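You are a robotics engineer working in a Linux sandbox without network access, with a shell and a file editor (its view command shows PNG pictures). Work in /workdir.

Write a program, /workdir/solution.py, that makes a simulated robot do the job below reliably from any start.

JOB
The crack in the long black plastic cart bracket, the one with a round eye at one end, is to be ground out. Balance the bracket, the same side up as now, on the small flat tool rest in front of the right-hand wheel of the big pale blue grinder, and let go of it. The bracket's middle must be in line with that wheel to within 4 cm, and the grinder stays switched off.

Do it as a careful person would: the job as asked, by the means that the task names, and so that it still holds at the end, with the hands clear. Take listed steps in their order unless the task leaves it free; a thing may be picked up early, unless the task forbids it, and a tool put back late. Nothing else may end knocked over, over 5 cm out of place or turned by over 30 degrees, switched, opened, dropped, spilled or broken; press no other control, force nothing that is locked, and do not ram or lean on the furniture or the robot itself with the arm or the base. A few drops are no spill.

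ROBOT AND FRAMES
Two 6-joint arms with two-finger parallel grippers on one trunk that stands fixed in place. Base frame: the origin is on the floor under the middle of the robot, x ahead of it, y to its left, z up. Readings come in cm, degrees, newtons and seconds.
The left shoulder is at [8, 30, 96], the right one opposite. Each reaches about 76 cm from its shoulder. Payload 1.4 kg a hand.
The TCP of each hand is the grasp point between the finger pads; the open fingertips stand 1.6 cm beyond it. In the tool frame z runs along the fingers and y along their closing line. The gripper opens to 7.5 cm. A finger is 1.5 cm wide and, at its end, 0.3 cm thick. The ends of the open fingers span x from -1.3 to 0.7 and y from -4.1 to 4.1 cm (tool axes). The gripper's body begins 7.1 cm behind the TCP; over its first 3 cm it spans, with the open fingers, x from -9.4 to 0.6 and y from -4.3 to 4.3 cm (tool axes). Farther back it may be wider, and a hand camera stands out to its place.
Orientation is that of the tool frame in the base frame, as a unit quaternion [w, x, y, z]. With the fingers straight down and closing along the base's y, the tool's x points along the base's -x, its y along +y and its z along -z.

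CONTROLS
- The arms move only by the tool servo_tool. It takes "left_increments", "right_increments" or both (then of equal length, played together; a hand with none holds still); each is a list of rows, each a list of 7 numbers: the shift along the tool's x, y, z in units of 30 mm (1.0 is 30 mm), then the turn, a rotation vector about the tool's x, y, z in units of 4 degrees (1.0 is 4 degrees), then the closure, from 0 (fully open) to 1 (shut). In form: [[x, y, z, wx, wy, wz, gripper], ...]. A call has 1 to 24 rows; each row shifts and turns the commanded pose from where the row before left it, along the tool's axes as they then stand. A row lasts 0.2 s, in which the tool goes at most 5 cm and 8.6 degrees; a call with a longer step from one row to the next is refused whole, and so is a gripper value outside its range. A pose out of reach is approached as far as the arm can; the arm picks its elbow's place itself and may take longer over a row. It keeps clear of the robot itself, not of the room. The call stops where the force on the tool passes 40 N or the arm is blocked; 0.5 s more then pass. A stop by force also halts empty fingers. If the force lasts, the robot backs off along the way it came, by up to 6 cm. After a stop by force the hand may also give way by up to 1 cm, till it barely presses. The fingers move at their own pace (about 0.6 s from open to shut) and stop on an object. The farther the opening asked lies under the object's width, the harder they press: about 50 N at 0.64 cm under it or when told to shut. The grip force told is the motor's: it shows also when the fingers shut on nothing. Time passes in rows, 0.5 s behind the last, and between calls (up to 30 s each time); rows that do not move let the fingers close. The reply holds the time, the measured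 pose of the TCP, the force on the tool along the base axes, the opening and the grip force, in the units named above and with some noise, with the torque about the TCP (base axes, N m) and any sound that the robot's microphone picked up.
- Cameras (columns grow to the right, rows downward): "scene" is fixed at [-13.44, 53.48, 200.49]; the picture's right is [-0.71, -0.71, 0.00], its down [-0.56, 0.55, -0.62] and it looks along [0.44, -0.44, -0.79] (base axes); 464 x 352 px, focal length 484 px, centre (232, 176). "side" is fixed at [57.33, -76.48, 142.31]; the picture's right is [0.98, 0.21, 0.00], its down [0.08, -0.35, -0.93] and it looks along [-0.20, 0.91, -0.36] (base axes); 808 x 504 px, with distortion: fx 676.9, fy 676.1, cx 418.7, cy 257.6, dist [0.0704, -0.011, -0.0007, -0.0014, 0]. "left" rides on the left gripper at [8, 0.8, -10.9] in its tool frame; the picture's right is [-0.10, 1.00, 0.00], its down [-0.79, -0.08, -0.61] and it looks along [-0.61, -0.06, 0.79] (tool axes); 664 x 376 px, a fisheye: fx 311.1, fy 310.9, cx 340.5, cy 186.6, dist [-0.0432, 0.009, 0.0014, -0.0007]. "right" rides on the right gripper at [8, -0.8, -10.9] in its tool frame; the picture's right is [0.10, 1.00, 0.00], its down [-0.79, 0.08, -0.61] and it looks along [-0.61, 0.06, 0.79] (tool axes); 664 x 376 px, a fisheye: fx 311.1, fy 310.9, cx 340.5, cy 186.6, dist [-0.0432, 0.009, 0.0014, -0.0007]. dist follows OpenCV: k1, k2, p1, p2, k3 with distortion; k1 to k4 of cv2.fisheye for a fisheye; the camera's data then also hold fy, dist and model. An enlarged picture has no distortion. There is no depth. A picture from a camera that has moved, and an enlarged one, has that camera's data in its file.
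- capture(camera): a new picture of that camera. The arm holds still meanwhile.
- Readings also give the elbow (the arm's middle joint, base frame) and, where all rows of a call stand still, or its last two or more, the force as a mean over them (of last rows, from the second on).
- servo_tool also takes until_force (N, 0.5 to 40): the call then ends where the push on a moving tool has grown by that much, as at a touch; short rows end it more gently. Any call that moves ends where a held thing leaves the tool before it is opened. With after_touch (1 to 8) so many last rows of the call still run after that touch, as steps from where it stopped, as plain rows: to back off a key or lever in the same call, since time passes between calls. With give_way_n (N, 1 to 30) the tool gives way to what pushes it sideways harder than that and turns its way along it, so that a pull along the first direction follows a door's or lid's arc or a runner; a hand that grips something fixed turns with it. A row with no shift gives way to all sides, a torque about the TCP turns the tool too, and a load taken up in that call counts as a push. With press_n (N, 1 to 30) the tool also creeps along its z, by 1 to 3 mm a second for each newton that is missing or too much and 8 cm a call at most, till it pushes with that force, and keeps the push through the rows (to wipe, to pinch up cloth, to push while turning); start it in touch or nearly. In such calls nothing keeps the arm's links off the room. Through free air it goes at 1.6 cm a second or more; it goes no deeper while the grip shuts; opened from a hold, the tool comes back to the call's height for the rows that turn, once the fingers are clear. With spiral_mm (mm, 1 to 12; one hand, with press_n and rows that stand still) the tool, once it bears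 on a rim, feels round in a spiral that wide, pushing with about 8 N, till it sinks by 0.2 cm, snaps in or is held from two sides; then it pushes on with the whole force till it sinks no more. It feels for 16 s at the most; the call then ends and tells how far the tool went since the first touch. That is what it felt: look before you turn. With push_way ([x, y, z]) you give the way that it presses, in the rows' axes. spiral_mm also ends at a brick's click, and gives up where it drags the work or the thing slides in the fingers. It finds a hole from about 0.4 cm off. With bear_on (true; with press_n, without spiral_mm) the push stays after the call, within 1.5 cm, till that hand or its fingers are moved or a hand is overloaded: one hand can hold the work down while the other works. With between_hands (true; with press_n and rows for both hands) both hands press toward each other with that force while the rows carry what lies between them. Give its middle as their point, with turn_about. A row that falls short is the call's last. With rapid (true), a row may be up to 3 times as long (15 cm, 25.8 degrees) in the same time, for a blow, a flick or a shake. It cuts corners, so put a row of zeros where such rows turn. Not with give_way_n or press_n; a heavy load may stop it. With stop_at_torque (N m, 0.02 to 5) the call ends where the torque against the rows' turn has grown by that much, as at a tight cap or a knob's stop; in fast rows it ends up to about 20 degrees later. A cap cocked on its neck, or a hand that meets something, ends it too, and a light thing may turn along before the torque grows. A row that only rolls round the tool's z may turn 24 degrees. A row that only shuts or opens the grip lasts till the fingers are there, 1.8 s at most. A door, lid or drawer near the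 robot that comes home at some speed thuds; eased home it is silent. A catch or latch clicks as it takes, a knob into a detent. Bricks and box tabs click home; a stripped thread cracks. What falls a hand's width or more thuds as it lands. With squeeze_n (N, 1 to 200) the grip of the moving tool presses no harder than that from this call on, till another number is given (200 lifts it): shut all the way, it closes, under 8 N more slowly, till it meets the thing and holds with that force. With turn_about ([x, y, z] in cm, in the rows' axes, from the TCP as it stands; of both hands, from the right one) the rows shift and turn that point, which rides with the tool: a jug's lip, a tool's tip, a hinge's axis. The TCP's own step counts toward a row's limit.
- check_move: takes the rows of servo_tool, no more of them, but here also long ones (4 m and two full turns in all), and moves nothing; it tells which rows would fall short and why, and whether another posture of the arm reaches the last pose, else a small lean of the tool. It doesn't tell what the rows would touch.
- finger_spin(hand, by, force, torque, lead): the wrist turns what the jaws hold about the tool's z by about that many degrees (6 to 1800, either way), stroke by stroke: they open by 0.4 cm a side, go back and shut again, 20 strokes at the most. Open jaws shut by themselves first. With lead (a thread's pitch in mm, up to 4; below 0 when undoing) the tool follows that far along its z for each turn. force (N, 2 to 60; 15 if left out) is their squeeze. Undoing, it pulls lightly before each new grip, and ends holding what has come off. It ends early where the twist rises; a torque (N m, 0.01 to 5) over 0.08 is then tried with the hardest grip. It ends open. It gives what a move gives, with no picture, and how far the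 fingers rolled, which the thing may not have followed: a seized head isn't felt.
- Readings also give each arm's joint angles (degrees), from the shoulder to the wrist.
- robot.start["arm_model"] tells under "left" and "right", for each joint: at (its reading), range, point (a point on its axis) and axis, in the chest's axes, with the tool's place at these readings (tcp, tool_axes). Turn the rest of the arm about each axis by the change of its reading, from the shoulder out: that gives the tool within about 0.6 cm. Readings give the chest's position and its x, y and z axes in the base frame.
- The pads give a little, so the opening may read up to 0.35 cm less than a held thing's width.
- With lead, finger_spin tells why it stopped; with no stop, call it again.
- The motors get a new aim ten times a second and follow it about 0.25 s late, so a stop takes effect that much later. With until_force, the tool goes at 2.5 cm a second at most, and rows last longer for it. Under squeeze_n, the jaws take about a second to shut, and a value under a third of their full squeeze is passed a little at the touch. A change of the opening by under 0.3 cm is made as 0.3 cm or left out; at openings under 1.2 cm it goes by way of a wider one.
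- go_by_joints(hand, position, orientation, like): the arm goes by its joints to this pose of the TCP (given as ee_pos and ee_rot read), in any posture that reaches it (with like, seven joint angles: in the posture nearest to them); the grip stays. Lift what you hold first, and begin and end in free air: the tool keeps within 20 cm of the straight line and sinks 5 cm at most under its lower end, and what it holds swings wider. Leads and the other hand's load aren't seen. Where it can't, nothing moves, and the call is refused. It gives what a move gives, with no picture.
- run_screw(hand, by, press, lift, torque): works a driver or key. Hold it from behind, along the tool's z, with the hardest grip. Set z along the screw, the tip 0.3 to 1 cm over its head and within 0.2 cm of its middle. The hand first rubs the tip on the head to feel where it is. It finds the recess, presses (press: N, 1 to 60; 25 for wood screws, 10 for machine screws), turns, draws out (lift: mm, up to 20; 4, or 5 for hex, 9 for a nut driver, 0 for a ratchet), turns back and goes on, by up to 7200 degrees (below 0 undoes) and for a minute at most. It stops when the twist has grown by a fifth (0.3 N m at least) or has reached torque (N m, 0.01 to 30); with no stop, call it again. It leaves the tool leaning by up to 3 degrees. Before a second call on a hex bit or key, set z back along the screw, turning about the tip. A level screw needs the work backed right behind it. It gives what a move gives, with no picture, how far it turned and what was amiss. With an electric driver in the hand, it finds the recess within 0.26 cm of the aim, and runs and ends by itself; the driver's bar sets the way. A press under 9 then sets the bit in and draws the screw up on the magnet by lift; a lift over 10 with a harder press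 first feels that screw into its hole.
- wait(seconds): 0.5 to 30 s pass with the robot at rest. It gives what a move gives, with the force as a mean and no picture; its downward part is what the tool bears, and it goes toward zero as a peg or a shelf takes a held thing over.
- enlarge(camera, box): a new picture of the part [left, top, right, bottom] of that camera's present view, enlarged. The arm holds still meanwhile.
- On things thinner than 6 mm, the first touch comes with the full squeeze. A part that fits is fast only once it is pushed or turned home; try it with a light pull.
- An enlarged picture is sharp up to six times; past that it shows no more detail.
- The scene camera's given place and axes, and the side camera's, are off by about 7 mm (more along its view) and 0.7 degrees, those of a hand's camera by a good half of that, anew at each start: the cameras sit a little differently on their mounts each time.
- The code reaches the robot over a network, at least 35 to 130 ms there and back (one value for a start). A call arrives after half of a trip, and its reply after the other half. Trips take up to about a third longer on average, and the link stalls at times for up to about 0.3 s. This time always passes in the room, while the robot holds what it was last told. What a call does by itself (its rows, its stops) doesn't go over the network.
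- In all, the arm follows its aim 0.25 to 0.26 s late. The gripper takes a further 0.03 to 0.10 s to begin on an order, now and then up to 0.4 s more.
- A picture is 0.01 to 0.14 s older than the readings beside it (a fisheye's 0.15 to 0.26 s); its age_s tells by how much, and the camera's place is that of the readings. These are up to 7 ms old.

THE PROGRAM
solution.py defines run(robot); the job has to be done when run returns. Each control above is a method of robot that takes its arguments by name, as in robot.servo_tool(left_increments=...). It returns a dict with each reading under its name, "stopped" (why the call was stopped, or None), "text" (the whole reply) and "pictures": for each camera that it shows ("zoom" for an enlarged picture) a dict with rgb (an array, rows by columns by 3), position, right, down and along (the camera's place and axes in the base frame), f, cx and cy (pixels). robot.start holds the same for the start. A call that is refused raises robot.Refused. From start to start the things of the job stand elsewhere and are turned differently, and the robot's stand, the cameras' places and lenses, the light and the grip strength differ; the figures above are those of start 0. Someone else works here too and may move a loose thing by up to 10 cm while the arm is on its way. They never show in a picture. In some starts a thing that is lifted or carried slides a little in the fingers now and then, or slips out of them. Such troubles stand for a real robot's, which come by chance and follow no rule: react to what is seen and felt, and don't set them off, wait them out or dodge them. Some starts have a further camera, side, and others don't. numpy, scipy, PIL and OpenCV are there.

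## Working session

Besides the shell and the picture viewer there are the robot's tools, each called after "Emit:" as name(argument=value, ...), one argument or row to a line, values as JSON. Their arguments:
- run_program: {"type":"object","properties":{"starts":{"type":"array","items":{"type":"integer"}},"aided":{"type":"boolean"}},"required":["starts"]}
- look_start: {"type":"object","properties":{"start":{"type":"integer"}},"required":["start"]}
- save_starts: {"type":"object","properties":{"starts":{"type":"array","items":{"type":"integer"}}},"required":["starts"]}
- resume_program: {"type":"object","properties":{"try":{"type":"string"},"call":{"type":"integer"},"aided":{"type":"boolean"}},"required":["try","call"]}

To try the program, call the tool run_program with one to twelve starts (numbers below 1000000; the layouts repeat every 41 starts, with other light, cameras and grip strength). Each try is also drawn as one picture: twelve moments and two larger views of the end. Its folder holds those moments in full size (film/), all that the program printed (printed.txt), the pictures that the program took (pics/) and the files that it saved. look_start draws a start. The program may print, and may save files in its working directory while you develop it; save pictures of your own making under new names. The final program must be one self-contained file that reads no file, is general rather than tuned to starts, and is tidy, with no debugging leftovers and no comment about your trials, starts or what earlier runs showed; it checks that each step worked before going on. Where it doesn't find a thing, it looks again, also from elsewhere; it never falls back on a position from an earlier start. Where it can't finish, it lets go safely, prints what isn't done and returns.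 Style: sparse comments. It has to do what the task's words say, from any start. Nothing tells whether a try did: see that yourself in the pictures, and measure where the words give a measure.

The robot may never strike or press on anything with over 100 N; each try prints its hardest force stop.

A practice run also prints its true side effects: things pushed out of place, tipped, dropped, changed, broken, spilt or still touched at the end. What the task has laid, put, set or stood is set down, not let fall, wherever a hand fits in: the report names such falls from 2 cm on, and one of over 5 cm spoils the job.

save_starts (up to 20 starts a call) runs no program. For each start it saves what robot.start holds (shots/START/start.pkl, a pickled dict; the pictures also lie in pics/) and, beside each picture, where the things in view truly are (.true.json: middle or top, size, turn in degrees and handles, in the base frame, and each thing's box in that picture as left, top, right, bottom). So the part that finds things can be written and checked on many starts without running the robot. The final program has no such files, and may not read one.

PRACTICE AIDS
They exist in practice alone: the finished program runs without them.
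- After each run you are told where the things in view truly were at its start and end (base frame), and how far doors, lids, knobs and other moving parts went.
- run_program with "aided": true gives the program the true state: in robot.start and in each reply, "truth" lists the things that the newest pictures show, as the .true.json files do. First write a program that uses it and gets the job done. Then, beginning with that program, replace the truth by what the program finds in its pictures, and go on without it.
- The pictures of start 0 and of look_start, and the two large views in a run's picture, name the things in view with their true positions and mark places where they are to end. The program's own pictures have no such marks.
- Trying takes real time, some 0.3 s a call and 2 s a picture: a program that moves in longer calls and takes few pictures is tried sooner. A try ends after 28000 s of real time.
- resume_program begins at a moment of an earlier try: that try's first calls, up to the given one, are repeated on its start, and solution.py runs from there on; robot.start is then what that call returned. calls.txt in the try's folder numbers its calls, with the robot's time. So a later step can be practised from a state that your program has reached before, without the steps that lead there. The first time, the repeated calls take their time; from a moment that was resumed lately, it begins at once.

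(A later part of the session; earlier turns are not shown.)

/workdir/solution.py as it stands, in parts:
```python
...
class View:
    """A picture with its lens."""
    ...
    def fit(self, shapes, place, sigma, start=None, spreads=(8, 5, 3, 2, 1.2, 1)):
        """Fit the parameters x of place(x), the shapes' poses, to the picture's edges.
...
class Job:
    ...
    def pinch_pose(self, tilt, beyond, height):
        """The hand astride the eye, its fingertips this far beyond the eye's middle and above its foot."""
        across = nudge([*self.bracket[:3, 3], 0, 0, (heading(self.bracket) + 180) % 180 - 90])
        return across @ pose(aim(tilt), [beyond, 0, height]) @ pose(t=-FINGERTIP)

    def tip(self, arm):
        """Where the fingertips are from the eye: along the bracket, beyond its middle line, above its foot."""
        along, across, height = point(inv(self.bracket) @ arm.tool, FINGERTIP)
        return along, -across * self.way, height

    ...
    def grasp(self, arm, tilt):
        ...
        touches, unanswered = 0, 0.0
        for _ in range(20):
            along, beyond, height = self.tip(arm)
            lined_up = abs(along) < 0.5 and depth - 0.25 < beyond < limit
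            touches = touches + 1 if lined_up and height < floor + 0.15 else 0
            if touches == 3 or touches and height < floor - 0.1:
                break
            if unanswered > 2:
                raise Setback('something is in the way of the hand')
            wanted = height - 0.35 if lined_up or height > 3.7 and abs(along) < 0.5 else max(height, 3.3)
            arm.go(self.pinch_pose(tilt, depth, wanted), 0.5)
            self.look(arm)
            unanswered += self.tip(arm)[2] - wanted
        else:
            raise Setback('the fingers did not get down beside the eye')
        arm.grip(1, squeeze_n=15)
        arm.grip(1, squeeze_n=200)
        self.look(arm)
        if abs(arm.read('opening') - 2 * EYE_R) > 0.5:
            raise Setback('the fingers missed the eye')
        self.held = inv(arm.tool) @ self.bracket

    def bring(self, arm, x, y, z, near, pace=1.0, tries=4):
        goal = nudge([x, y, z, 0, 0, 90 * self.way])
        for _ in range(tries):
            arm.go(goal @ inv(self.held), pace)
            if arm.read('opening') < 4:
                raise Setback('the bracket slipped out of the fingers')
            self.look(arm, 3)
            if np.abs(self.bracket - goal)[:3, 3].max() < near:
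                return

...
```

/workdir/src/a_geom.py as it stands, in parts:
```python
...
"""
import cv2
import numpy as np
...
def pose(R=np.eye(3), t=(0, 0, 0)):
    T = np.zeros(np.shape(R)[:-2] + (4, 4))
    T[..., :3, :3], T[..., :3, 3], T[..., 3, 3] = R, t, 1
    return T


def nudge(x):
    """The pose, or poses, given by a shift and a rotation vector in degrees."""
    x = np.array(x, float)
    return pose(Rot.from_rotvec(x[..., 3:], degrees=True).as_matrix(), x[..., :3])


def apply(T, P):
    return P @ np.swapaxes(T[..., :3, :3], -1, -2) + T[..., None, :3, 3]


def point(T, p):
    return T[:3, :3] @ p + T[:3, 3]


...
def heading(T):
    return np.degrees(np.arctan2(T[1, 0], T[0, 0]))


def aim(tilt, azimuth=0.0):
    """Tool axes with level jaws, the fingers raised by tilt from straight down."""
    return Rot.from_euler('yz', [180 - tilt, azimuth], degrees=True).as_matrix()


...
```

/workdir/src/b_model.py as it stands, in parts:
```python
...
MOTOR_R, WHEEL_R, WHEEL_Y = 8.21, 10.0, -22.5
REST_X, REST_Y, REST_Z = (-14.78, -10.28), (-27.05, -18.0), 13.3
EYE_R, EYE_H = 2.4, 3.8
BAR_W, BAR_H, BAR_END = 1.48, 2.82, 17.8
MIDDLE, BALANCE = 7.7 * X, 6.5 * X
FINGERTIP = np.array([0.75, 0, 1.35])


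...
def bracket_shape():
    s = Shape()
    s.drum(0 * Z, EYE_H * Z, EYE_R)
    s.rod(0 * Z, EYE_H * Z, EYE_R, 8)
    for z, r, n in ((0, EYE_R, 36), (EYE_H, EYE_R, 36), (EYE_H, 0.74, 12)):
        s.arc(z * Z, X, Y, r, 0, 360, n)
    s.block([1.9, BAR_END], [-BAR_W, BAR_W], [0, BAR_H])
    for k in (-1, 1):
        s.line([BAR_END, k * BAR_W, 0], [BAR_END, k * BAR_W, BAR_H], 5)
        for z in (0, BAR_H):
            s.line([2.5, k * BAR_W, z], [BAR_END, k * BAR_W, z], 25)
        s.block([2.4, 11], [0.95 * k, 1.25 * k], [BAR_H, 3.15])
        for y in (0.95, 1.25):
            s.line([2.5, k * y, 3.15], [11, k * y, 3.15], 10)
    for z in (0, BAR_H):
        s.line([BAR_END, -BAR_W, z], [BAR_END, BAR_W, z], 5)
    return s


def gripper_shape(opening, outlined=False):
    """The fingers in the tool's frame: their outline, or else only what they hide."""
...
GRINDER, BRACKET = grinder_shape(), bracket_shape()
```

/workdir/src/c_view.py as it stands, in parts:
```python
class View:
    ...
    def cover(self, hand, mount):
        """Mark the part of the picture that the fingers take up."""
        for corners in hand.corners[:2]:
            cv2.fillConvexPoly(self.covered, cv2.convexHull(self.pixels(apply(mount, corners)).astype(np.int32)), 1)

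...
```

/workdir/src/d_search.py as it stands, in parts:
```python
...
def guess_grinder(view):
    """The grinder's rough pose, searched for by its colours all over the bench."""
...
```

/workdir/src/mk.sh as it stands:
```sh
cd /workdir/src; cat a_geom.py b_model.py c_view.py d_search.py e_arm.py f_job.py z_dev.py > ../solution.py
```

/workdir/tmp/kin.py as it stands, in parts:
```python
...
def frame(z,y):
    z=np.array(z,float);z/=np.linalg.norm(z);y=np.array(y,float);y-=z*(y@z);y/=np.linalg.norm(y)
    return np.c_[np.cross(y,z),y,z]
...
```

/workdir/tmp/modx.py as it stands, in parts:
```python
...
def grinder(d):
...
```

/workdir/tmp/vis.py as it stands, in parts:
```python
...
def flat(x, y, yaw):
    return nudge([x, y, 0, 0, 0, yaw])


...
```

```bash
cd /workdir/src; python3 - <<'E'
s=open('d_search.py').read()
s='\n'.join(l for l in s.split('\n') if 'DEBUG' not in l)
open('d_search.py','w').write(s)
s=open('b_model.py').read()
s=s.replace("FINGERTIP = np.array([0.75, 0, 1.35])\n","FINGERTIP = np.array([0.75, 0, 1.35])\n")
open('b_model.py','w').write(s)
E
cat > e_arm.py <<'E'


class Setback(Exception):
    pass


class Arm:
    """An arm with its camera. Its pose in the grinder's frame is the reading, corrected by the last picture."""

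    def __init__(self, robot, name):
        self.robot, self.name, self.reply = robot, name, robot.start
        self.side = 1 if name == 'left' else -1
        self.closure = 0.0
        self.base = self.fix = self.mount = None

    def read(self, what):
        return np.array(self.reply[f'{self.name}_{what}'], float)

    @property
    def reading(self):
        return pose(Rot.from_quat(np.roll(self.read('ee_rot'), -1)).as_matrix(), self.read('ee_pos'))

    @property
    def tool(self):
        T = self.base @ self.reading
        return pose(self.fix[:3, :3] @ T[:3, :3], T[:3, 3] + self.fix[:3, 3])

    @property
    def hand(self):
        return gripper_shape(self.read('opening'))

    @property
    def pinching(self):
        return self.closure == 1 and abs(self.read('opening') - 2 * EYE_R) < 0.7

    def sees(self, grinder):
        """Take note of the grinder's pose in the camera's frame."""
        tool = inv(grinder) @ self.mount
        if self.base is None:
            self.base = nudge([0, 0, 0, 0, 0, heading(tool @ inv(self.reading))])
        T = self.base @ self.reading
        self.fix = pose(tool[:3, :3] @ T[:3, :3].T, tool[:3, 3] - T[:3, 3])

    def way_to(self, target):
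        """The shift and the turn to a pose in the grinder's frame, in the tool's present axes."""
        axes = (self.base @ self.reading)[:3, :3]
        turn = Rot.from_matrix(self.tool[:3, :3].T @ target[:3, :3]).as_rotvec(degrees=True)
        return axes.T @ (target - self.tool)[:3, 3], turn

    def reaches(self, target):
        shift, turn = self.way_to(target)
        row = np.r_[shift / 3, turn / 4, self.closure].tolist()
        return 'fall short' not in self.robot.check_move(**{self.name + '_increments': [row]})['text']

    def play(self, rows, **options):
        rows = np.array(rows, float).tolist()
        for i in range(0, len(rows), 24):
            self.reply = self.robot.servo_tool(**{self.name + '_increments': rows[i:i + 24]}, **options)
            if self.reply['stopped']:
                raise Setback(f"the {self.name} arm {self.reply['stopped']}")

    def move(self, shift, turn, pace):
        n = int(max(1, np.ceil(norm(shift) / pace), np.ceil(norm(turn) / (2 * pace))))
        steps = [Rot.from_rotvec(-turn * i / n, degrees=True).apply(shift) / n for i in range(n)]
        self.play([[*step / 3, *turn / n / 4, self.closure] for step in steps] + [[0] * 6 + [self.closure]] * 2)

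    def go(self, target, pace=2.5):
        self.move(*self.way_to(target), pace)

    def go_near_body(self, place, axes):
        """Go to a pose in the base frame, by the readings alone."""
        step = inv(self.reading) @ pose(axes, place)
        self.move(step[:3, 3], Rot.from_matrix(step[:3, :3]).as_rotvec(degrees=True), 2.5)

    def park(self):
        place = [27, 32 * self.side, 102]
        if norm(self.read('ee_pos') - place) > 3:
            self.go_near_body(place, aim(30))

    def grip(self, closure, **options):
        self.closure = closure
        self.play([[0] * 6 + [closure]] * 5, **options)

    def view(self):
        view = View(self.robot.capture(camera=self.name)['pictures'][self.name])
        view.cover(self.hand, self.mount)
        return view

    def calibrate(self):
        """Find how the camera sits on the hand from the outline of the open fingers; return the share found."""
        view = View(self.robot.enlarge(camera=self.name, box=[160, 110, 520, 376])['pictures']['zoom'])
        nominal = inv(view.pose) @ self.reading
        fingers = gripper_shape(self.read('opening'), outlined=True)
        (self.mount,), (share,) = view.fit([fingers], lambda x: [nudge(x) @ nominal], [0.3] * 6, 20)
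        return share
E
cat > f_job.py <<'E'


STEEP, FLAT = 73, 88        # tilts of the hand; only a flat hand fits under the tool rests
LANE = -13.5                # x at which the bracket clears the switch and the wheel
SPOT = -12.9                # x at which it is set down
ASTRIDE = 0.15              # closure at which the fingers just clear the eye
LOOKOUTS = {'right': (([29, -14, 110], 30), ([29, -22, 110], 10), ([27, -26, 114], -15)),
            'left': (([29, 18, 110], -5), ([29, 26, 110], -30), ([27, 14, 114], 20))}
ATTEMPTS = 8


class Job:
    def __init__(self, robot):
        self.robot = robot
        self.left, self.right = Arm(robot, 'left'), Arm(robot, 'right')
        self.arm = self.right
        self.bracket = None     # its pose in the grinder's frame
        self.held = None        # its pose in the tool's frame while it is held
        self.attempt = 0

    @property
    def way(self):
        """+1 if the bracket's tail points left, -1 if it points right."""
        return np.sign(self.bracket[1, 0])

    @property
    def shaft(self):
        """The y of the eye at which the bracket can rise between the switch and the tool rests."""
        return -10.5 if self.way > 0 else 2.5

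    @property
    def balanced(self):
        x, y, z = point(self.bracket, BALANCE)
        on_rest = REST_X[0] + 0.7 < x < REST_X[1] - 0.7 and REST_Y[0] + 1 < y < REST_Y[1] - 1 and abs(z - REST_Z) < 1
        return on_rest and abs(point(self.bracket, MIDDLE)[1] - WHEEL_Y) < 3.5

    def other(self):
        return self.left if self.arm is self.right else self.right

    def look(self):
        """Correct the poses of the hand and the bracket by a new picture; tell whether both were recognised."""
        arm, view = self.arm, self.arm.view()
        G, hand, mount = arm.mount @ inv(arm.tool), arm.hand, arm.mount
        sway = [0.5] * 3 + [1.5] * 3
        if self.held is None:
            def place(x):
                shifted = nudge(x[:6]) @ G
                return shifted, shifted @ self.bracket @ nudge([x[6], x[7], 0, 0, 0, x[8]]), mount

            (G, B, _), shares = view.fit([GRINDER, BRACKET, hand], place, sway + [0.1, 0.1, 0.5], 8, fitted=2)
        else:
            slide = [0.1, 0.15, 0.15, 1, 1, 1]
            (B, _, _), of_bracket = view.fit([BRACKET, GRINDER, hand], lambda x: (mount @ self.held @ nudge(x), G, mount), slide, 6)
            (G, _, _), of_grinder = view.fit([GRINDER, BRACKET, hand], lambda x: (nudge(x) @ G, B, mount), sway, 8)
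            shares, self.held = np.r_[of_grinder, of_bracket], inv(mount) @ B
        arm.sees(G)
        self.bracket = inv(G) @ B
        return min(shares) > 0.45

    def search(self):
        """Find the grinder near where it should be and the bracket anywhere before it; tell whether both were."""
        arm, view = self.arm, self.arm.view()
        G, share = settle_grinder(view, arm.hand, arm.mount, arm.mount @ inv(arm.tool))
        if share < 0.58:
            return False
        arm.sees(G)
        bracket, match = find_bracket(view, arm.hand, arm.mount, G)
        if match > 0.2:
            self.bracket = bracket
        return match > 0.2

    def locate(self):
        """Find the grinder from near the body."""
        arm, best = self.arm, 0.6
        arm.park()
        for place, azimuth in LOOKOUTS[arm.name]:
            arm.go_near_body(np.add(place, [0, 0, self.attempt]), aim(47, azimuth))
            if arm.calibrate() < 0.55:
                continue
            view = arm.view()
            G, share = settle_grinder(view, arm.hand, arm.mount, guess_grinder(view))
            if share > best:
                arm.base, best = None, share
                arm.sees(G)
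            if best > 0.67:
                break
        if arm.base is None:
            raise Setback('the big grinder was not found')

    def survey(self, arm):
        """Change to this arm and find the bracket with it."""
        self.arm = arm
        self.other().park()
        arm.grip(0)
        if arm.base is None:
            self.locate()
        stands = [(15, -20, 19), (4, -10, 15), (22, -12, 15)]
        for y, azimuth, z in np.roll(stands, -self.attempt, 0):
            arm.go(pose(aim(45, azimuth * arm.side), [-33, y * arm.side - 5, z]))
            if self.search():
                return
        arm.base = None
        raise Setback('the bracket was not found upright in front of the grinder')

    def pinch_pose(self, tilt, beyond, height):
        """The hand astride the eye, its fingertips this far beyond the eye's middle and above its foot."""
        across = nudge([*self.bracket[:3, 3], 0, 0, (heading(self.bracket) + 180) % 180 - 90])
        return across @ pose(aim(tilt), [beyond, 0, height]) @ pose(t=-FINGERTIP)

    def tip(self):
        """Where the fingertips are from the eye: along the bracket, beyond its middle line, above its foot."""
        along, across, height = point(inv(self.bracket) @ self.arm.tool, FINGERTIP)
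        return along, -across * self.way, height

    def approach(self, tilt):
        arm, expected = self.arm, self.bracket
        arm.grip(ASTRIDE)
        arm.go(self.pinch_pose(55, -12, 10))
        if not self.search() or norm((self.bracket - expected)[:3, 3]) > 1.5:
            raise Setback('the bracket is not where it was')
        for beyond, height, pace in ((-6, 7, 2.5), (-2, 5.5, 2.5), (0.1, 4.4, 1)):
            arm.go(self.pinch_pose(tilt, beyond, height), pace)
            if not self.look():
                raise Setback('the bracket is not where it was')

    def grasp(self, tilt):
        """Pinch the top of the eye. The inner fingertip dips between the ribs, or lies on them if the hand is flat."""
        arm = self.arm
        self.approach(tilt)
        floor, depth, limit = (BAR_H, 0.2, 0.6) if tilt == STEEP else (RIB_H, 0.45, 1.0)
        touches, unanswered = 0, 0.0
        for _ in range(20):
            along, beyond, height = self.tip()
            lined_up = abs(along) < 0.5 and depth - 0.25 < beyond < limit
            touches = touches + 1 if lined_up and height < floor + 0.15 else 0
            if touches == 3 or touches and height < floor - 0.1:
                break
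            if unanswered > 2:
                raise Setback('something is in the way of the hand')
            wanted = height - 0.35 if lined_up or height > 3.7 and abs(along) < 0.5 else max(height, 3.3)
            arm.go(self.pinch_pose(tilt, depth, wanted), 0.5)
            self.look()
            unanswered += self.tip()[2] - wanted
        else:
            raise Setback('the fingers did not get down beside the eye')
        arm.grip(1, squeeze_n=15)
        arm.grip(1, squeeze_n=200)
        if not (self.look() and arm.pinching):
            raise Setback('the fingers missed the eye')
        self.held = inv(arm.tool) @ self.bracket

    def bring(self, x, y, z, near=0.0, pace=1.0, tries=1):
        """Bring the foot of the held bracket's eye to this place, the bracket level and square to the wheel."""
        goal = nudge([x, y, z, 0, 0, 90 * self.way])
        for _ in range(tries):
            self.arm.go(goal @ inv(self.held), pace)
            if not self.arm.pinching:
                raise Setback('the bracket slipped out of the fingers')
            self.look()
            if np.abs(self.bracket - goal)[:3, 3].max() < near:
                return

    def shunt(self):
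        """Move the bracket along the bench to where it can be lifted."""
        x, y, _ = self.bracket[:3, 3]
        self.bring(min(x, LANE), y, 0.5, 0.5, 0.5, 4)
        self.bring(SPOT, self.shaft, 0.5, 0.8, tries=4)
        self.set_down(self.shaft, 0)

    def carry(self):
        x, y, _ = self.bracket[:3, 3]
        self.bring(min(x, LANE), y, 0.5, 0.5, 0.5, 4)
        self.bring(LANE, y, 1.5)
        self.bring(LANE, self.shaft, 1.5, 0.7, tries=4)
        _, beyond, height = self.tip()
        if height > EYE_H - 0.55 or beyond < -0.4:
            raise Setback('the bracket slid too far in the fingers to be lifted')
        self.bring(LANE, self.shaft, REST_Z + 2, 0.6, tries=4)
        y = WHEEL_Y - self.way * (MIDDLE[0] + BALANCE[0]) / 2
        self.bring(LANE, (self.shaft + y) / 2, REST_Z + 2)
        self.bring(LANE, y, REST_Z + 2, 1.0, tries=4)
        self.bring(SPOT, y, REST_Z + 1.2, 0.5, 0.5, 2)
        self.set_down(y, REST_Z)

    def set_down(self, y, surface):
        near = 0
        for _ in range(12):
            gap = point(self.bracket, BALANCE)[2] - surface
            near += gap < 0.4
            if gap < 0.12 or near == 3:
                break
            self.bring(SPOT, y, self.bracket[2, 3] - np.clip(gap / 2, 0.35, 2), pace=0.5)
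        if surface and not self.balanced:
            raise Setback('the bracket did not come down on the middle of the rest')
        for closure in (0.4, 0.33, 0.25, ASTRIDE):
            self.arm.grip(closure)
        self.held = None
        self.bracket = nudge([*self.bracket[:2, 3], surface, 0, 0, heading(self.bracket)])
        self.withdraw()

    def withdraw(self):
        arm = self.arm
        arm.grip(ASTRIDE)
        if arm.base is not None and arm.tool[0, 3] > -24:
            arm.go(pose(t=[-0.5, 0, 3.5]) @ arm.tool, 1)
            arm.go(pose(t=[-27 - arm.tool[0, 3], 0, 1]) @ arm.tool, 1)

    def put_back(self):
        """Take the held bracket back down to the bench, the way it came."""
        self.look()
        y, z = self.bracket[1:3, 3]
        if z > REST_Z - 1:
            self.bring(LANE, y, REST_Z + 2, 0.7, tries=3)
            self.bring(LANE, self.shaft, REST_Z + 2, 0.7, tries=3)
        if z > 3:
            y = self.shaft
            self.bring(LANE, y, 1.5, 1.0, tries=3)
        self.set_down(y, 0)

    def recover(self):
        """Put down what is still held and get the hand away from the grinder."""
        for _ in range(3):
            try:
                self.arm.reply = self.robot.wait(seconds=1)
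                if self.held is not None and self.arm.pinching:
                    self.put_back()
                else:
                    self.held = None
                    self.withdraw()
                return
            except (Setback, self.robot.Refused) as trouble:
                print('While backing off:', trouble)

    def advance(self):
        """Take the next step that the bracket's place calls for; tell whether it now lies balanced on the rest."""
        self.survey(self.arm)
        if self.bracket[2, 3] < 1 and self.arm.side == self.way:
            self.survey(self.other())
        if self.bracket[2, 3] > 1:
            if not self.balanced:
                raise Setback('the bracket lies on the rest, but off its middle')
            return True
        tilt = STEEP if abs(self.bracket[1, 3]) < 12 else FLAT
        if not self.arm.reaches(self.pinch_pose(tilt, 0.5, BAR_H)):
            self.survey(self.other())
        self.grasp(tilt)
        if tilt == FLAT or self.arm.side == self.way:
            self.shunt()
            return False
        self.carry()
        return self.look() and self.balanced


def run(robot):
    job, done = Job(robot), False
    for job.attempt in range(ATTEMPTS):
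        try:
            done = job.advance()
        except (Setback, robot.Refused) as trouble:
            print('Setback:', trouble)
            job.recover()
        if done:
            break
    if job.held is None:
        with suppress(Setback, robot.Refused):
            job.arm.park()
    print('The bracket is balanced on the rest.' if done else 'Not done: the bracket is not balanced on the right-hand tool rest.')
E
sed -i 's/^import cv2$/from contextlib import suppress\n\nimport cv2/' a_geom.py
sed -i 's/^BAR_W, BAR_H, BAR_END = 1.48, 2.82, 17.8/BAR_W, BAR_H, BAR_END, RIB_H = 1.48, 2.82, 17.8, 3.15/; s/\[BAR_H, 3.15\]/[BAR_H, RIB_H]/; s/k \* y, 3.15\]/k * y, RIB_H]/g' b_model.py; grep -n "RIB_H\|3.15" b_model.py
cat > z_dev.py <<'E'


import pickle, inspect
np.set_printoptions(precision=2, suppress=True, linewidth=250)
D = dict(n=0, fits=[], truth=None, view=None, match='')
def note(*a):
    with open('notes.txt', 'a') as f: print(*a, file=f)
def true_frames(truth):
    T = {t['name']: t for t in truth or []}
    G = D.get('G')
    if G is None and 'backing pad' in T:
        G = D['G'] = pose(t=np.array(T['backing pad']['centre']) - [58.5, -12.1, 91.2] + [67, 14.5, 90])
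    b = T.get('cracked cart bracket')
    if b is None or G is None: return None, ''
    return inv(G) @ nudge([*b['centre'], 0, 0, b['yaw']]) @ pose(t=[-7.7, 0, -1.9]), f"TRUE {(b['centre'] - G[:3, 3])} {b['yaw']:.0f} {b['tilt']}"
def _view(self):
    r = self.robot.capture(camera=self.name); D['truth'] = r.get('truth')
    if 'truth' in self.robot.start: true_frames(self.robot.start['truth'])
    v = D['view'] = View(r['pictures'][self.name]); v.cover(self.hand, self.mount); D['fits'] = []; return v
Arm.view = _view
_fit = View.fit
def _f(self, *a, **k):
    r = _fit(self, *a, **k); D['fits'].append(r); return r
View.fit = _f
_fb = find_bracket
def find_bracket(*a):
    r = _fb(*a); D['match'] = 'match %.2f' % r[1]; return r
_sg = settle_grinder
def settle_grinder(view, hand, mount, rough):
    r = _sg(view, hand, mount, rough); D['settled'] = r
    if inspect.stack()[1].function == 'locate':
        save(dict(cam=D['job'].arm.name, pic=view.picture, P=(r[0], mount), found=[r[1]], reading=D['job'].arm.reading, mount=mount, opening=float(D['job'].arm.read('opening')), held=None, B=None, stack=['locate']))
        note(D['n'] - 1, D['job'].arm.name[0], 'locate %.2f' % r[1], (view.pose @ r[0])[:3, 3], 'yaw %.1f' % heading(view.pose @ r[0]))
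    return r
def save(e):
    D['n'] += 1
    with open('log.pkl', 'ab') as f: pickle.dump(e, f)
_cal = Arm.calibrate
def _c(self):
    r = _cal(self); note('calib %.2f' % r, self.mount[:3, 3]); return r
Arm.calibrate = _c
_init = Job.__init__
def _i(self, robot): _init(self, robot); D['job'] = self
Job.__init__ = _i
def wrap(name):
    old = getattr(Job, name)
    def new(job):
        arm = job.arm; before = arm.tool; D['match'] = ''
        ok = old(job)
        shares = [D['settled'][1]] if name == 'search' else np.concatenate([f[1] for f in D['fits'][::-1]])
        B, true = true_frames(D['truth'])
        G = arm.mount @ inv(arm.tool); stack = [f.function for f in inspect.stack()[1:4]]
        P = (G, arm.mount) if job.bracket is None else (G, G @ job.bracket, arm.mount)
        save(dict(cam=arm.name, pic=D['view'].picture, P=P, found=shares, reading=arm.reading, mount=arm.mount, opening=float(arm.read('opening')), held=job.held, B=B, stack=stack, base=arm.base))
        e = inv(before) @ arm.tool; dx = 'dx%.1f/%.1f' % (norm(e[:3, 3]), np.degrees(Rot.from_matrix(e[:3, :3]).magnitude()))
        if job.bracket is None: note(D['n'] - 1, arm.name[0], stack[0], np.array(shares), D['match'], dx); return ok
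        ax = job.bracket[:3, :3]
        note(D['n'] - 1, arm.name[0], stack[0][:6], 't%.0f' % arm.reply['time_s'], np.array(shares), D['match'], 'tip', np.array(job.tip()), 'mid', point(job.bracket, [7.7, 0, 1.9]), 'ypr %.0f %.0f %.0f' % (heading(job.bracket), np.degrees(ax[2, 0]), np.degrees(ax[2, 1])), 'o%.1f' % arm.read('opening'), true, dx, '' if ok else 'FAIL')
        return ok
    setattr(Job, name, new)
wrap('look'); wrap('search')
_rec = Job.recover
def _r(self):
    import sys; note('SETBACK', sys.exc_info()[1]); return _rec(self)
Job.recover = _r
E
sh mk.sh; cd ..; python3 -c "
import ast;ast.parse(open('solution.py').read())"; python3 -m pyflakes solution.py 2>&1 | head
```

```text
7:BAR_W, BAR_H, BAR_END, RIB_H = 1.48, 2.82, 17.8, 3.15
78:        s.block([2.4, 11], [0.95 * k, 1.25 * k], [BAR_H, RIB_H])
80:            s.line([2.5, k * y, RIB_H], [11, k * y, RIB_H], 10)
python3.13: No module named pyflakes
```

Emit:
run_program(
  starts=[2,5,6,10,11,12],
  aided=true,
)

```text
start 2: the program ran to its end; ended at 117 s after 81 calls; force stops 0; side effects: none; picture: runs/013_start2/film.png
truly, at the start (base frame, cm): cracked cart bracket middle [58.4, 9.1, 91.9], turned -90.0 degrees; drill bit middle [59.8, -28.1, 90.2], turned 6.0 degrees; drill bit middle [60.0, -28.7, 90.2], turned 6.0 degrees; drill bit middle [60.1, -29.4, 90.2], turned 6.0 degrees; drill bit middle [60.2, -30.0, 90.2], turned 6.0 degrees; drill bit middle [60.3, -30.7, 90.2], turned 6.0 degrees; drill bit middle [60.4, -31.4, 90.2], turned 6.0 degrees; drill bit middle [60.6, -32.0, 90.2], turned 6.0 degrees; plastic offcut middle [66.0, -31.9, 90.2], turned -122.0 degrees; thread die middle [64.4, -43.5, 90.4], turned -90.0 degrees; big grinder switch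 middle [62.3, 12.5, 94.2], turned to -25.0 degrees (shut -25.0, open 25.0); backing pad middle [63.5, -12.1, 91.2], turned -90.0 degrees; hex nut middle [71.1, -30.2, 90.9], turned 17.0 degrees; tap wrench middle [68.7, -43.8, 91.9], turned -60.0 degrees; shallow tin middle [72.0, -29.4, 91.5], turned -90.0 degrees; washer middle [73.2, -29.1, 90.5], turned -149.0 degrees
truly, at the end (base frame, cm): cracked cart bracket middle [59.2, -8.7, 105.3], turned -90.0 degrees; drill bit middle [59.8, -28.1, 90.2], turned 6.0 degrees; drill bit middle [60.0, -28.7, 90.2], turned 6.0 degrees; drill bit middle [60.1, -29.4, 90.2], turned 6.0 degrees; drill bit middle [60.2, -30.0, 90.2], turned 6.0 degrees; drill bit middle [60.3, -30.7, 90.2], turned 6.0 degrees; drill bit middle [60.4, -31.4, 90.2], turned 6.0 degrees; drill bit middle [60.6, -32.0, 90.2], turned 6.0 degrees; big grinder left eye shield middle [61.3, 37.0, 114.5], turned to -48.0 degrees (shut -48.0, open 160.0); plastic offcut middle [66.0, -31.9, 90.2], turned -122.0 degrees; thread die middle [64.4, -43.5, 90.4], turned -90.0 degrees; big grinder switch middle [62.3, 12.5, 94.2], turned to -25.0 degrees (shut -25.0, open 25.0); backing pad middle [63.5, -12.1, 91.2], turned -90.0 degrees; tap wrench middle [68.7, -43.8, 91.9], turned -60.0 degrees
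truly, parts that move: big grinder switch turns from -25 (shut) to 25 (open) degrees: -25 at the start, -25 to -25 on the way, -25 at the end; big grinder left eye shield turns from -48 (shut) to 160 (open) degrees: -48 at the start, -48 to -48 on the way, -48 at the end; coarse grinding wheel turns from 0 (shut) to 360 (open) degrees: 0 at the start, 0 to 0 on the way, 0 at the end; big grinder right eye shield turns from -48 (shut) to 160 (open) degrees: 160 at the start, 160 to 160 on the way, 160 at the end; fine grinding wheel turns from 0 (shut) to 360 (open) degrees: 0 at the start, 0 to 0 on the way, 0 at the end; small grinder right eye shield turns from -48 (shut) to 160 (open) degrees: 160 at the start, 160 to 160 on the way, 160 at the end; small grinding wheel turns from 0 (shut) to 360 (open) degrees: 0 at the start, 0 to 0 on the way, 0 at the end
The bracket is balanced on the rest.

start 5: the program ran to its end; ended at 189 s after 129 calls; force stops 0; side effects: none; picture: runs/013_start5/film.png
truly, at the start (base frame, cm): cracked cart bracket middle [54.9, 4.3, 91.9], turned 89.0 degrees; drill bit middle [54.8, -33.1, 90.2], turned 6.0 degrees; drill bit middle [55.0, -33.7, 90.2], turned 6.0 degrees; drill bit middle [55.1, -34.4, 90.2], turned 6.0 degrees; drill bit middle [55.2, -35.0, 90.2], turned 6.0 degrees; drill bit middle [55.3, -35.7, 90.2], turned 6.0 degrees; drill bit middle [55.4, -36.4, 90.2], turned 6.0 degrees; drill bit middle [55.6, -37.0, 90.2], turned 6.0 degrees; plastic offcut middle [61.0, -36.9, 90.2], turned -122.0 degrees; backing pad middle [58.5, -17.1, 91.2], turned -90.0 degrees; thread die middle [59.4, -48.5, 90.4], turned -90.0 degrees; hex nut middle [66.1, -35.2, 90.9], turned 17.0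 degrees; shallow tin middle [67.0, -34.4, 91.5], turned -90.0 degrees; washer middle [68.2, -34.1, 90.5], turned -149.0 degrees; hex nut middle [68.6, -32.9, 90.9], turned -165.0 degrees; tap wrench middle [63.7, -48.8, 91.9], turned -60.0 degrees
truly, at the end (base frame, cm): cracked cart bracket middle [53.7, -12.6, 105.3], turned 90.0 degrees; drill bit middle [54.8, -33.1, 90.2], turned 6.0 degrees; drill bit middle [55.0, -33.7, 90.2], turned 6.0 degrees; drill bit middle [55.1, -34.4, 90.2], turned 6.0 degrees; drill bit middle [55.2, -35.0, 90.2], turned 6.0 degrees; drill bit middle [55.3, -35.7, 90.2], turned 6.0 degrees; drill bit middle [55.4, -36.4, 90.2], turned 6.0 degrees; big grinder left eye shield middle [56.3, 32.0, 114.5], turned to -48.0 degrees (shut -48.0, open 160.0); drill bit middle [55.6, -37.0, 90.2], turned 6.0 degrees; plastic offcut middle [61.0, -36.9, 90.2], turned -122.0 degrees; backing pad middle [58.5, -17.1, 91.2], turned -90.0 degrees; thread die middle [59.4, -48.5, 90.4], turned -90.0 degrees; small grinding wheel middle [63.5, 46.8, 103.0], turned to 0.0 degrees (shut 0.0, open 360.0); big grinder switch middle [57.3, 7.5, 94.2], turned to -25.0 degrees (shut -25.0, open 25.0); small grinder right eye shield middle [62.9, 46.8, 112.7], turned to 160.0 degrees (shut -48.0, open 160.0); fine grinding wheel middle [67.0, 32.0, 106.2], turned to 0.0 degrees (shut 0.0, open 360.0)
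truly, parts that move: big grinder left eye shield turns from -48 (shut) to 160 (open) degrees: -48 at the start, -48 to -48 on the way, -48 at the end; small grinding wheel turns from 0 (shut) to 360 (open) degrees: 0 at the start, 0 to 0 on the way, 0 at the end; big grinder switch turns from -25 (shut) to 25 (open) degrees: -25 at the start, -25 to -25 on the way, -25 at the end; fine grinding wheel turns from 0 (shut) to 360 (open) degrees: 0 at the start, 0 to 0 on the way, 0 at the end; small grinder right eye shield turns from -48 (shut) to 160 (open) degrees: 160 at the start, 160 to 160 on the way, 160 at the end; coarse grinding wheel turns from 0 (shut) to 360 (open) degrees: 0 at the start, 0 to 0 on the way, 0 at the end; big grinder right eye shield turns from -48 (shut) to 160 (open) degrees: 160 at the start, 160 to 160 on the way, 160 at the end; small grinder switch turns from -25 (shut) to 25 (open) degrees: -25 at the start, -25 to -25 on the way, -25 at the end
Setback: the bracket is not where it was
Setback: the bracket is not where it was
The bracket is balanced on the rest.

start 6: the program ran to its end; ended at 111 s after 75 calls; force stops 0; side effects: none; picture: runs/013_start6/film.png
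truly, at the start (base frame, cm): cracked cart bracket middle [49.0, 7.6, 91.9], turned -93.0 degrees; drill bit middle [49.8, -28.1, 90.2], turned 6.0 degrees; drill bit middle [50.0, -28.7, 90.2], turned 6.0 degrees; drill bit middle [50.1, -29.4, 90.2], turned 6.0 degrees; drill bit middle [50.2, -30.0, 90.2], turned 6.0 degrees; drill bit middle [50.3, -30.7, 90.2], turned 6.0 degrees; drill bit middle [50.4, -31.4, 90.2], turned 6.0 degrees; drill bit middle [50.6, -32.0, 90.2], turned 6.0 degrees; plastic offcut middle [56.0, -31.9, 90.2], turned -122.0 degrees; thread die middle [54.4, -43.5, 90.4], turned -90.0 degrees; hex nut middle [61.1, -30.2, 90.9], turned 17.0 degrees; shallow tin middle [62.0, -29.4, 91.5], turned -90.0 degrees; backing pad middle [53.5, -12.1, 91.2], turned -90.0 degrees; tap wrench middle [58.7, -43.8, 91.9], turned -60.0 degrees; big grinder switch middle [52.3, 12.5, 94.2], turned to -25.0 degrees (shut -25.0, open 25.0); brass cap middle [67.4, -23.9, 90.4], turned -90.0 degrees
truly, at the end (base frame, cm): cracked cart bracket middle [49.9, -8.7, 105.3], turned -95.0 degrees; drill bit middle [49.8, -28.1, 90.2], turned 6.0 degrees; drill bit middle [50.0, -28.7, 90.2], turned 6.0 degrees; drill bit middle [50.1, -29.4, 90.2], turned 6.0 degrees; drill bit middle [50.2, -30.0, 90.2], turned 6.0 degrees; drill bit middle [50.3, -30.7, 90.2], turned 6.0 degrees; drill bit middle [50.4, -31.4, 90.2], turned 6.0 degrees; drill bit middle [50.6, -32.0, 90.2], turned 6.0 degrees; big grinder left eye shield middle [51.3, 37.0, 114.5], turned to -48.0 degrees (shut -48.0, open 160.0); plastic offcut middle [56.0, -31.9, 90.2], turned -122.0 degrees; thread die middle [54.4, -43.5, 90.4], turned -90.0 degrees; big grinder switch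 middle [52.3, 12.5, 94.2], turned to -25.0 degrees (shut -25.0, open 25.0); backing pad middle [53.5, -12.1, 91.2], turned -90.0 degrees; tap wrench middle [58.7, -43.8, 91.9], turned -60.0 degrees; fine grinding wheel middle [62.0, 37.0, 106.2], turned to 5.4 degrees (shut 0.0, open 360.0); hex nut middle [61.1, -30.2, 90.9], turned 17.0 degrees
truly, parts that move: big grinder switch turns from -25 (shut) to 25 (open) degrees: -25 at the start, -25 to -25 on the way, -25 at the end; big grinder left eye shield turns from -48 (shut) to 160 (open) degrees: -48 at the start, -48 to -48 on the way, -48 at the end; fine grinding wheel turns from 0 (shut) to 360 (open) degrees: 0 at the start, 0 to 5.4 on the way, 5.4 at the end; coarse grinding wheel turns from 0 (shut) to 360 (open) degrees: 0 at the start, 0 to 5.4 on the way, 5.4 at the end; big grinder right eye shield turns from -48 (shut) to 160 (open) degrees: 160 at the start, 160 to 160 on the way, 160 at the end; small grinding wheel turns from 0 (shut) to 360 (open) degrees: 0 at the start, 0 to 0 on the way, 0 at the end; small grinder right eye shield turns from -48 (shut) to 160 (open) degrees: 160 at the start, 160 to 160 on the way, 160 at the end
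The bracket is balanced on the rest.

start 10: the program ran to its end; ended at 92 s after 66 calls; force stops 0; side effects: none; picture: runs/013_start10/film.png
truly, at the start (base frame, cm): cracked cart bracket middle [54.6, 21.1, 91.9], turned 84.0 degrees; drill bit middle [55.6, -27.0, 90.2], turned 6.0 degrees; drill bit middle [55.4, -26.4, 90.2], turned 6.0 degrees; drill bit middle [55.3, -25.7, 90.2], turned 6.0 degrees; drill bit middle [55.2, -25.0, 90.2], turned 6.0 degrees; drill bit middle [55.1, -24.4, 90.2], turned 6.0 degrees; drill bit middle [55.0, -23.7, 90.2], turned 6.0 degrees; drill bit middle [54.8, -23.1, 90.2], turned 6.0 degrees; thread die middle [59.4, -38.5, 90.4], turned -90.0 degrees; plastic offcut middle [61.0, -26.9, 90.2], turned -122.0 degrees; big grinder switch middle [57.3, 17.5, 94.2], turned to -25.0 degrees (shut -25.0, open 25.0); tap wrench middle [63.7, -38.8, 91.9], turned -60.0 degrees; hex nut middle [66.1, -25.2, 90.9], turned 17.0 degrees; shallow tin middle [67.0, -24.4, 91.5], turned -90.0 degrees; washer middle [68.2, -24.1, 90.5], turned -149.0 degrees; hex nut middle [68.6, -22.9, 90.9], turned -165.0 degrees
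truly, at the end (base frame, cm): cracked cart bracket middle [54.1, -2.6, 105.3], turned 90.0 degrees; drill bit middle [55.6, -27.0, 90.2], turned 6.0 degrees; drill bit middle [55.4, -26.4, 90.2], turned 6.0 degrees; drill bit middle [55.3, -25.7, 90.2], turned 6.0 degrees; drill bit middle [55.2, -25.0, 90.2], turned 6.0 degrees; drill bit middle [55.1, -24.4, 90.2], turned 6.0 degrees; drill bit middle [55.0, -23.7, 90.2], turned 6.0 degrees; drill bit middle [54.8, -23.1, 90.2], turned 6.0 degrees; big grinder left eye shield middle [56.3, 42.0, 114.5], turned to -48.0 degrees (shut -48.0, open 160.0); big grinder switch middle [57.3, 17.5, 94.2], turned to -25.0 degrees (shut -25.0, open 25.0); thread die middle [59.4, -38.5, 90.4], turned -90.0 degrees; plastic offcut middle [61.0, -26.9, 90.2], turned -122.0 degrees; tap wrench middle [63.7, -38.8, 91.9], turned -60.0 degrees; fine grinding wheel middle [67.0, 42.0, 106.2], turned to 0.0 degrees (shut 0.0, open 360.0); hex nut middle [66.1, -25.2, 90.9], turned 17.0 degrees; backing pad middle [58.5, -7.1, 91.2], turned -90.0 degrees
truly, parts that move: big grinder switch turns from -25 (shut) to 25 (open) degrees: -25 at the start, -25 to -25 on the way, -25 at the end; big grinder left eye shield turns from -48 (shut) to 160 (open) degrees: -48 at the start, -48 to -48 on the way, -48 at the end; fine grinding wheel turns from 0 (shut) to 360 (open) degrees: 0 at the start, 0 to 0 on the way, 0 at the end; coarse grinding wheel turns from 0 (shut) to 360 (open) degrees: 0 at the start, 0 to 0 on the way, 0 at the end; big grinder right eye shield turns from -48 (shut) to 160 (open) degrees: 160 at the start, 160 to 160 on the way, 160 at the end; small grinding wheel turns from 0 (shut) to 360 (open) degrees: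 0 at the start, 0 to 0 on the way, 0 at the end; small grinder right eye shield turns from -48 (shut) to 160 (open) degrees: 160 at the start, 160 to 160 on the way, 160 at the end
The bracket is balanced on the rest.

start 11: the program ran to its end; ended at 352 s after 290 calls; force stops 1, the hardest at 40 N; side effects: none; picture: runs/013_start11/film.png
truly, at the start (base frame, cm): cracked cart bracket middle [59.0, 10.2, 91.9], turned 85.0 degrees; drill bit middle [59.8, -28.1, 90.2], turned 6.0 degrees; drill bit middle [60.0, -28.7, 90.2], turned 6.0 degrees; drill bit middle [60.1, -29.4, 90.2], turned 6.0 degrees; drill bit middle [60.2, -30.0, 90.2], turned 6.0 degrees; drill bit middle [60.3, -30.7, 90.2], turned 6.0 degrees; drill bit middle [60.4, -31.4, 90.2], turned 6.0 degrees; drill bit middle [60.6, -32.0, 90.2], turned 6.0 degrees; plastic offcut middle [66.0, -31.9, 90.2], turned -122.0 degrees; thread die middle [64.4, -43.5, 90.4], turned -90.0 degrees; big grinder switch middle [62.3, 12.5, 94.2], turned to -25.0 degrees (shut -25.0, open 25.0); backing pad middle [63.5, -12.1, 91.2], turned -90.0 degrees; hex nut middle [71.1, -30.2, 90.9], turned 17.0 degrees; tap wrench middle [68.7, -43.8, 91.9], turned -60.0 degrees; shallow tin middle [72.0, -29.4, 91.5], turned -90.0 degrees; big grinder left eye shield middle [61.3, 37.0, 114.5], turned to -48.0 degrees (shut -48.0, open 160.0)
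truly, at the end (base frame, cm): cracked cart bracket middle [59.9, -6.9, 105.3], turned 94.0 degrees; drill bit middle [59.8, -28.1, 90.2], turned 6.0 degrees; drill bit middle [60.0, -28.7, 90.2], turned 6.0 degrees; drill bit middle [60.1, -29.4, 90.2], turned 6.0 degrees; drill bit middle [60.2, -30.0, 90.2], turned 6.0 degrees; drill bit middle [60.3, -30.7, 90.2], turned 6.0 degrees; drill bit middle [60.4, -31.4, 90.2], turned 6.0 degrees; drill bit middle [60.6, -32.0, 90.2], turned 6.0 degrees; big grinder left eye shield middle [61.3, 37.0, 114.5], turned to -48.0 degrees (shut -48.0, open 160.0); big grinder switch middle [62.3, 12.5, 94.2], turned to -25.0 degrees (shut -25.0, open 25.0); plastic offcut middle [66.0, -31.9, 90.2], turned -122.0 degrees; thread die middle [64.4, -43.5, 90.4], turned -90.0 degrees; backing pad middle [63.5, -12.1, 91.2], turned -90.0 degrees; tap wrench middle [68.7, -43.8, 91.9], turned -60.0 degrees
truly, parts that move: big grinder switch turns from -25 (shut) to 25 (open) degrees: -25 at the start, -25 to -25 on the way, -25 at the end; big grinder left eye shield turns from -48 (shut) to 160 (open) degrees: -48 at the start, -48 to -48 on the way, -48 at the end; coarse grinding wheel turns from 0 (shut) to 360 (open) degrees: 0 at the start, 0 to 0 on the way, 0 at the end; big grinder right eye shield turns from -48 (shut) to 160 (open) degrees: 160 at the start, 160 to 160 on the way, 160 at the end; fine grinding wheel turns from 0 (shut) to 360 (open) degrees: 0 at the start, 0 to 0 on the way, 0 at the end
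Setback: the right arm stopped in row 3 (right hand): the force on the tool passed its limit at 40 N (the readings are from after the stop); the commanded pose is now the measured one
Setback: something is in the way of the hand
The bracket is balanced on the rest.

start 12: the program ran to its end; ended at 97 s after 74 calls; force stops 0; side effects: none; picture: runs/013_start12/film.png
truly, at the start (base frame, cm): cracked cart bracket middle [54.5, 10.2, 91.9], turned 93.0 degrees; drill bit middle [54.8, -28.1, 90.2], turned 6.0 degrees; drill bit middle [55.0, -28.7, 90.2], turned 6.0 degrees; drill bit middle [55.1, -29.4, 90.2], turned 6.0 degrees; drill bit middle [55.2, -30.0, 90.2], turned 6.0 degrees; drill bit middle [55.3, -30.7, 90.2], turned 6.0 degrees; drill bit middle [55.4, -31.4, 90.2], turned 6.0 degrees; drill bit middle [55.6, -32.0, 90.2], turned 6.0 degrees; plastic offcut middle [61.0, -31.9, 90.2], turned -122.0 degrees; thread die middle [59.4, -43.5, 90.4], turned -90.0 degrees; backing pad middle [58.5, -12.1, 91.2], turned -90.0 degrees; hex nut middle [66.1, -30.2, 90.9], turned 17.0 degrees; shallow tin middle [67.0, -29.4, 91.5], turned -90.0 degrees; tap wrench middle [63.7, -43.8, 91.9], turned -60.0 degrees; big grinder switch middle [57.3, 12.5, 94.2], turned to -25.0 degrees (shut -25.0, open 25.0); brass cap middle [72.4, -23.9, 90.4], turned -90.0 degrees
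truly, at the end (base frame, cm): cracked cart bracket middle [54.1, -7.7, 105.3], turned 90.0 degrees; drill bit middle [54.8, -28.1, 90.2], turned 6.0 degrees; drill bit middle [55.0, -28.7, 90.2], turned 6.0 degrees; drill bit middle [55.1, -29.4, 90.2], turned 6.0 degrees; drill bit middle [55.2, -30.0, 90.2], turned 6.0 degrees; drill bit middle [55.3, -30.7, 90.2], turned 6.0 degrees; drill bit middle [55.4, -31.4, 90.2], turned 6.0 degrees; drill bit middle [55.6, -32.0, 90.2], turned 6.0 degrees; big grinder left eye shield middle [56.3, 37.0, 114.5], turned to -48.0 degrees (shut -48.0, open 160.0); plastic offcut middle [61.0, -31.9, 90.2], turned -122.0 degrees; thread die middle [59.4, -43.5, 90.4], turned -90.0 degrees; big grinder switch middle [57.3, 12.5, 94.2], turned to -25.0 degrees (shut -25.0, open 25.0); backing pad middle [58.5, -12.1, 91.2], turned -90.0 degrees; tap wrench middle [63.7, -43.8, 91.9], turned -60.0 degrees; fine grinding wheel middle [67.0, 37.0, 106.2], turned to 0.0 degrees (shut 0.0, open 360.0); hex nut middle [66.1, -30.2, 90.9], turned 17.0 degrees
truly, parts that move: big grinder switch turns from -25 (shut) to 25 (open) degrees: -25 at the start, -25 to -25 on the way, -25 at the end; big grinder left eye shield turns from -48 (shut) to 160 (open) degrees: -48 at the start, -48 to -48 on the way, -48 at the end; fine grinding wheel turns from 0 (shut) to 360 (open) degrees: 0 at the start, 0 to 0 on the way, 0 at the end; coarse grinding wheel turns from 0 (shut) to 360 (open) degrees: 0 at the start, 0 to 0 on the way, 0 at the end; big grinder right eye shield turns from -48 (shut) to 160 (open) degrees: 160 at the start, 160 to 160 on the way, 160 at the end; small grinding wheel turns from 0 (shut) to 360 (open) degrees: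 0 at the start, 0 to 0 on the way, 0 at the end
The bracket is balanced on the rest.
```

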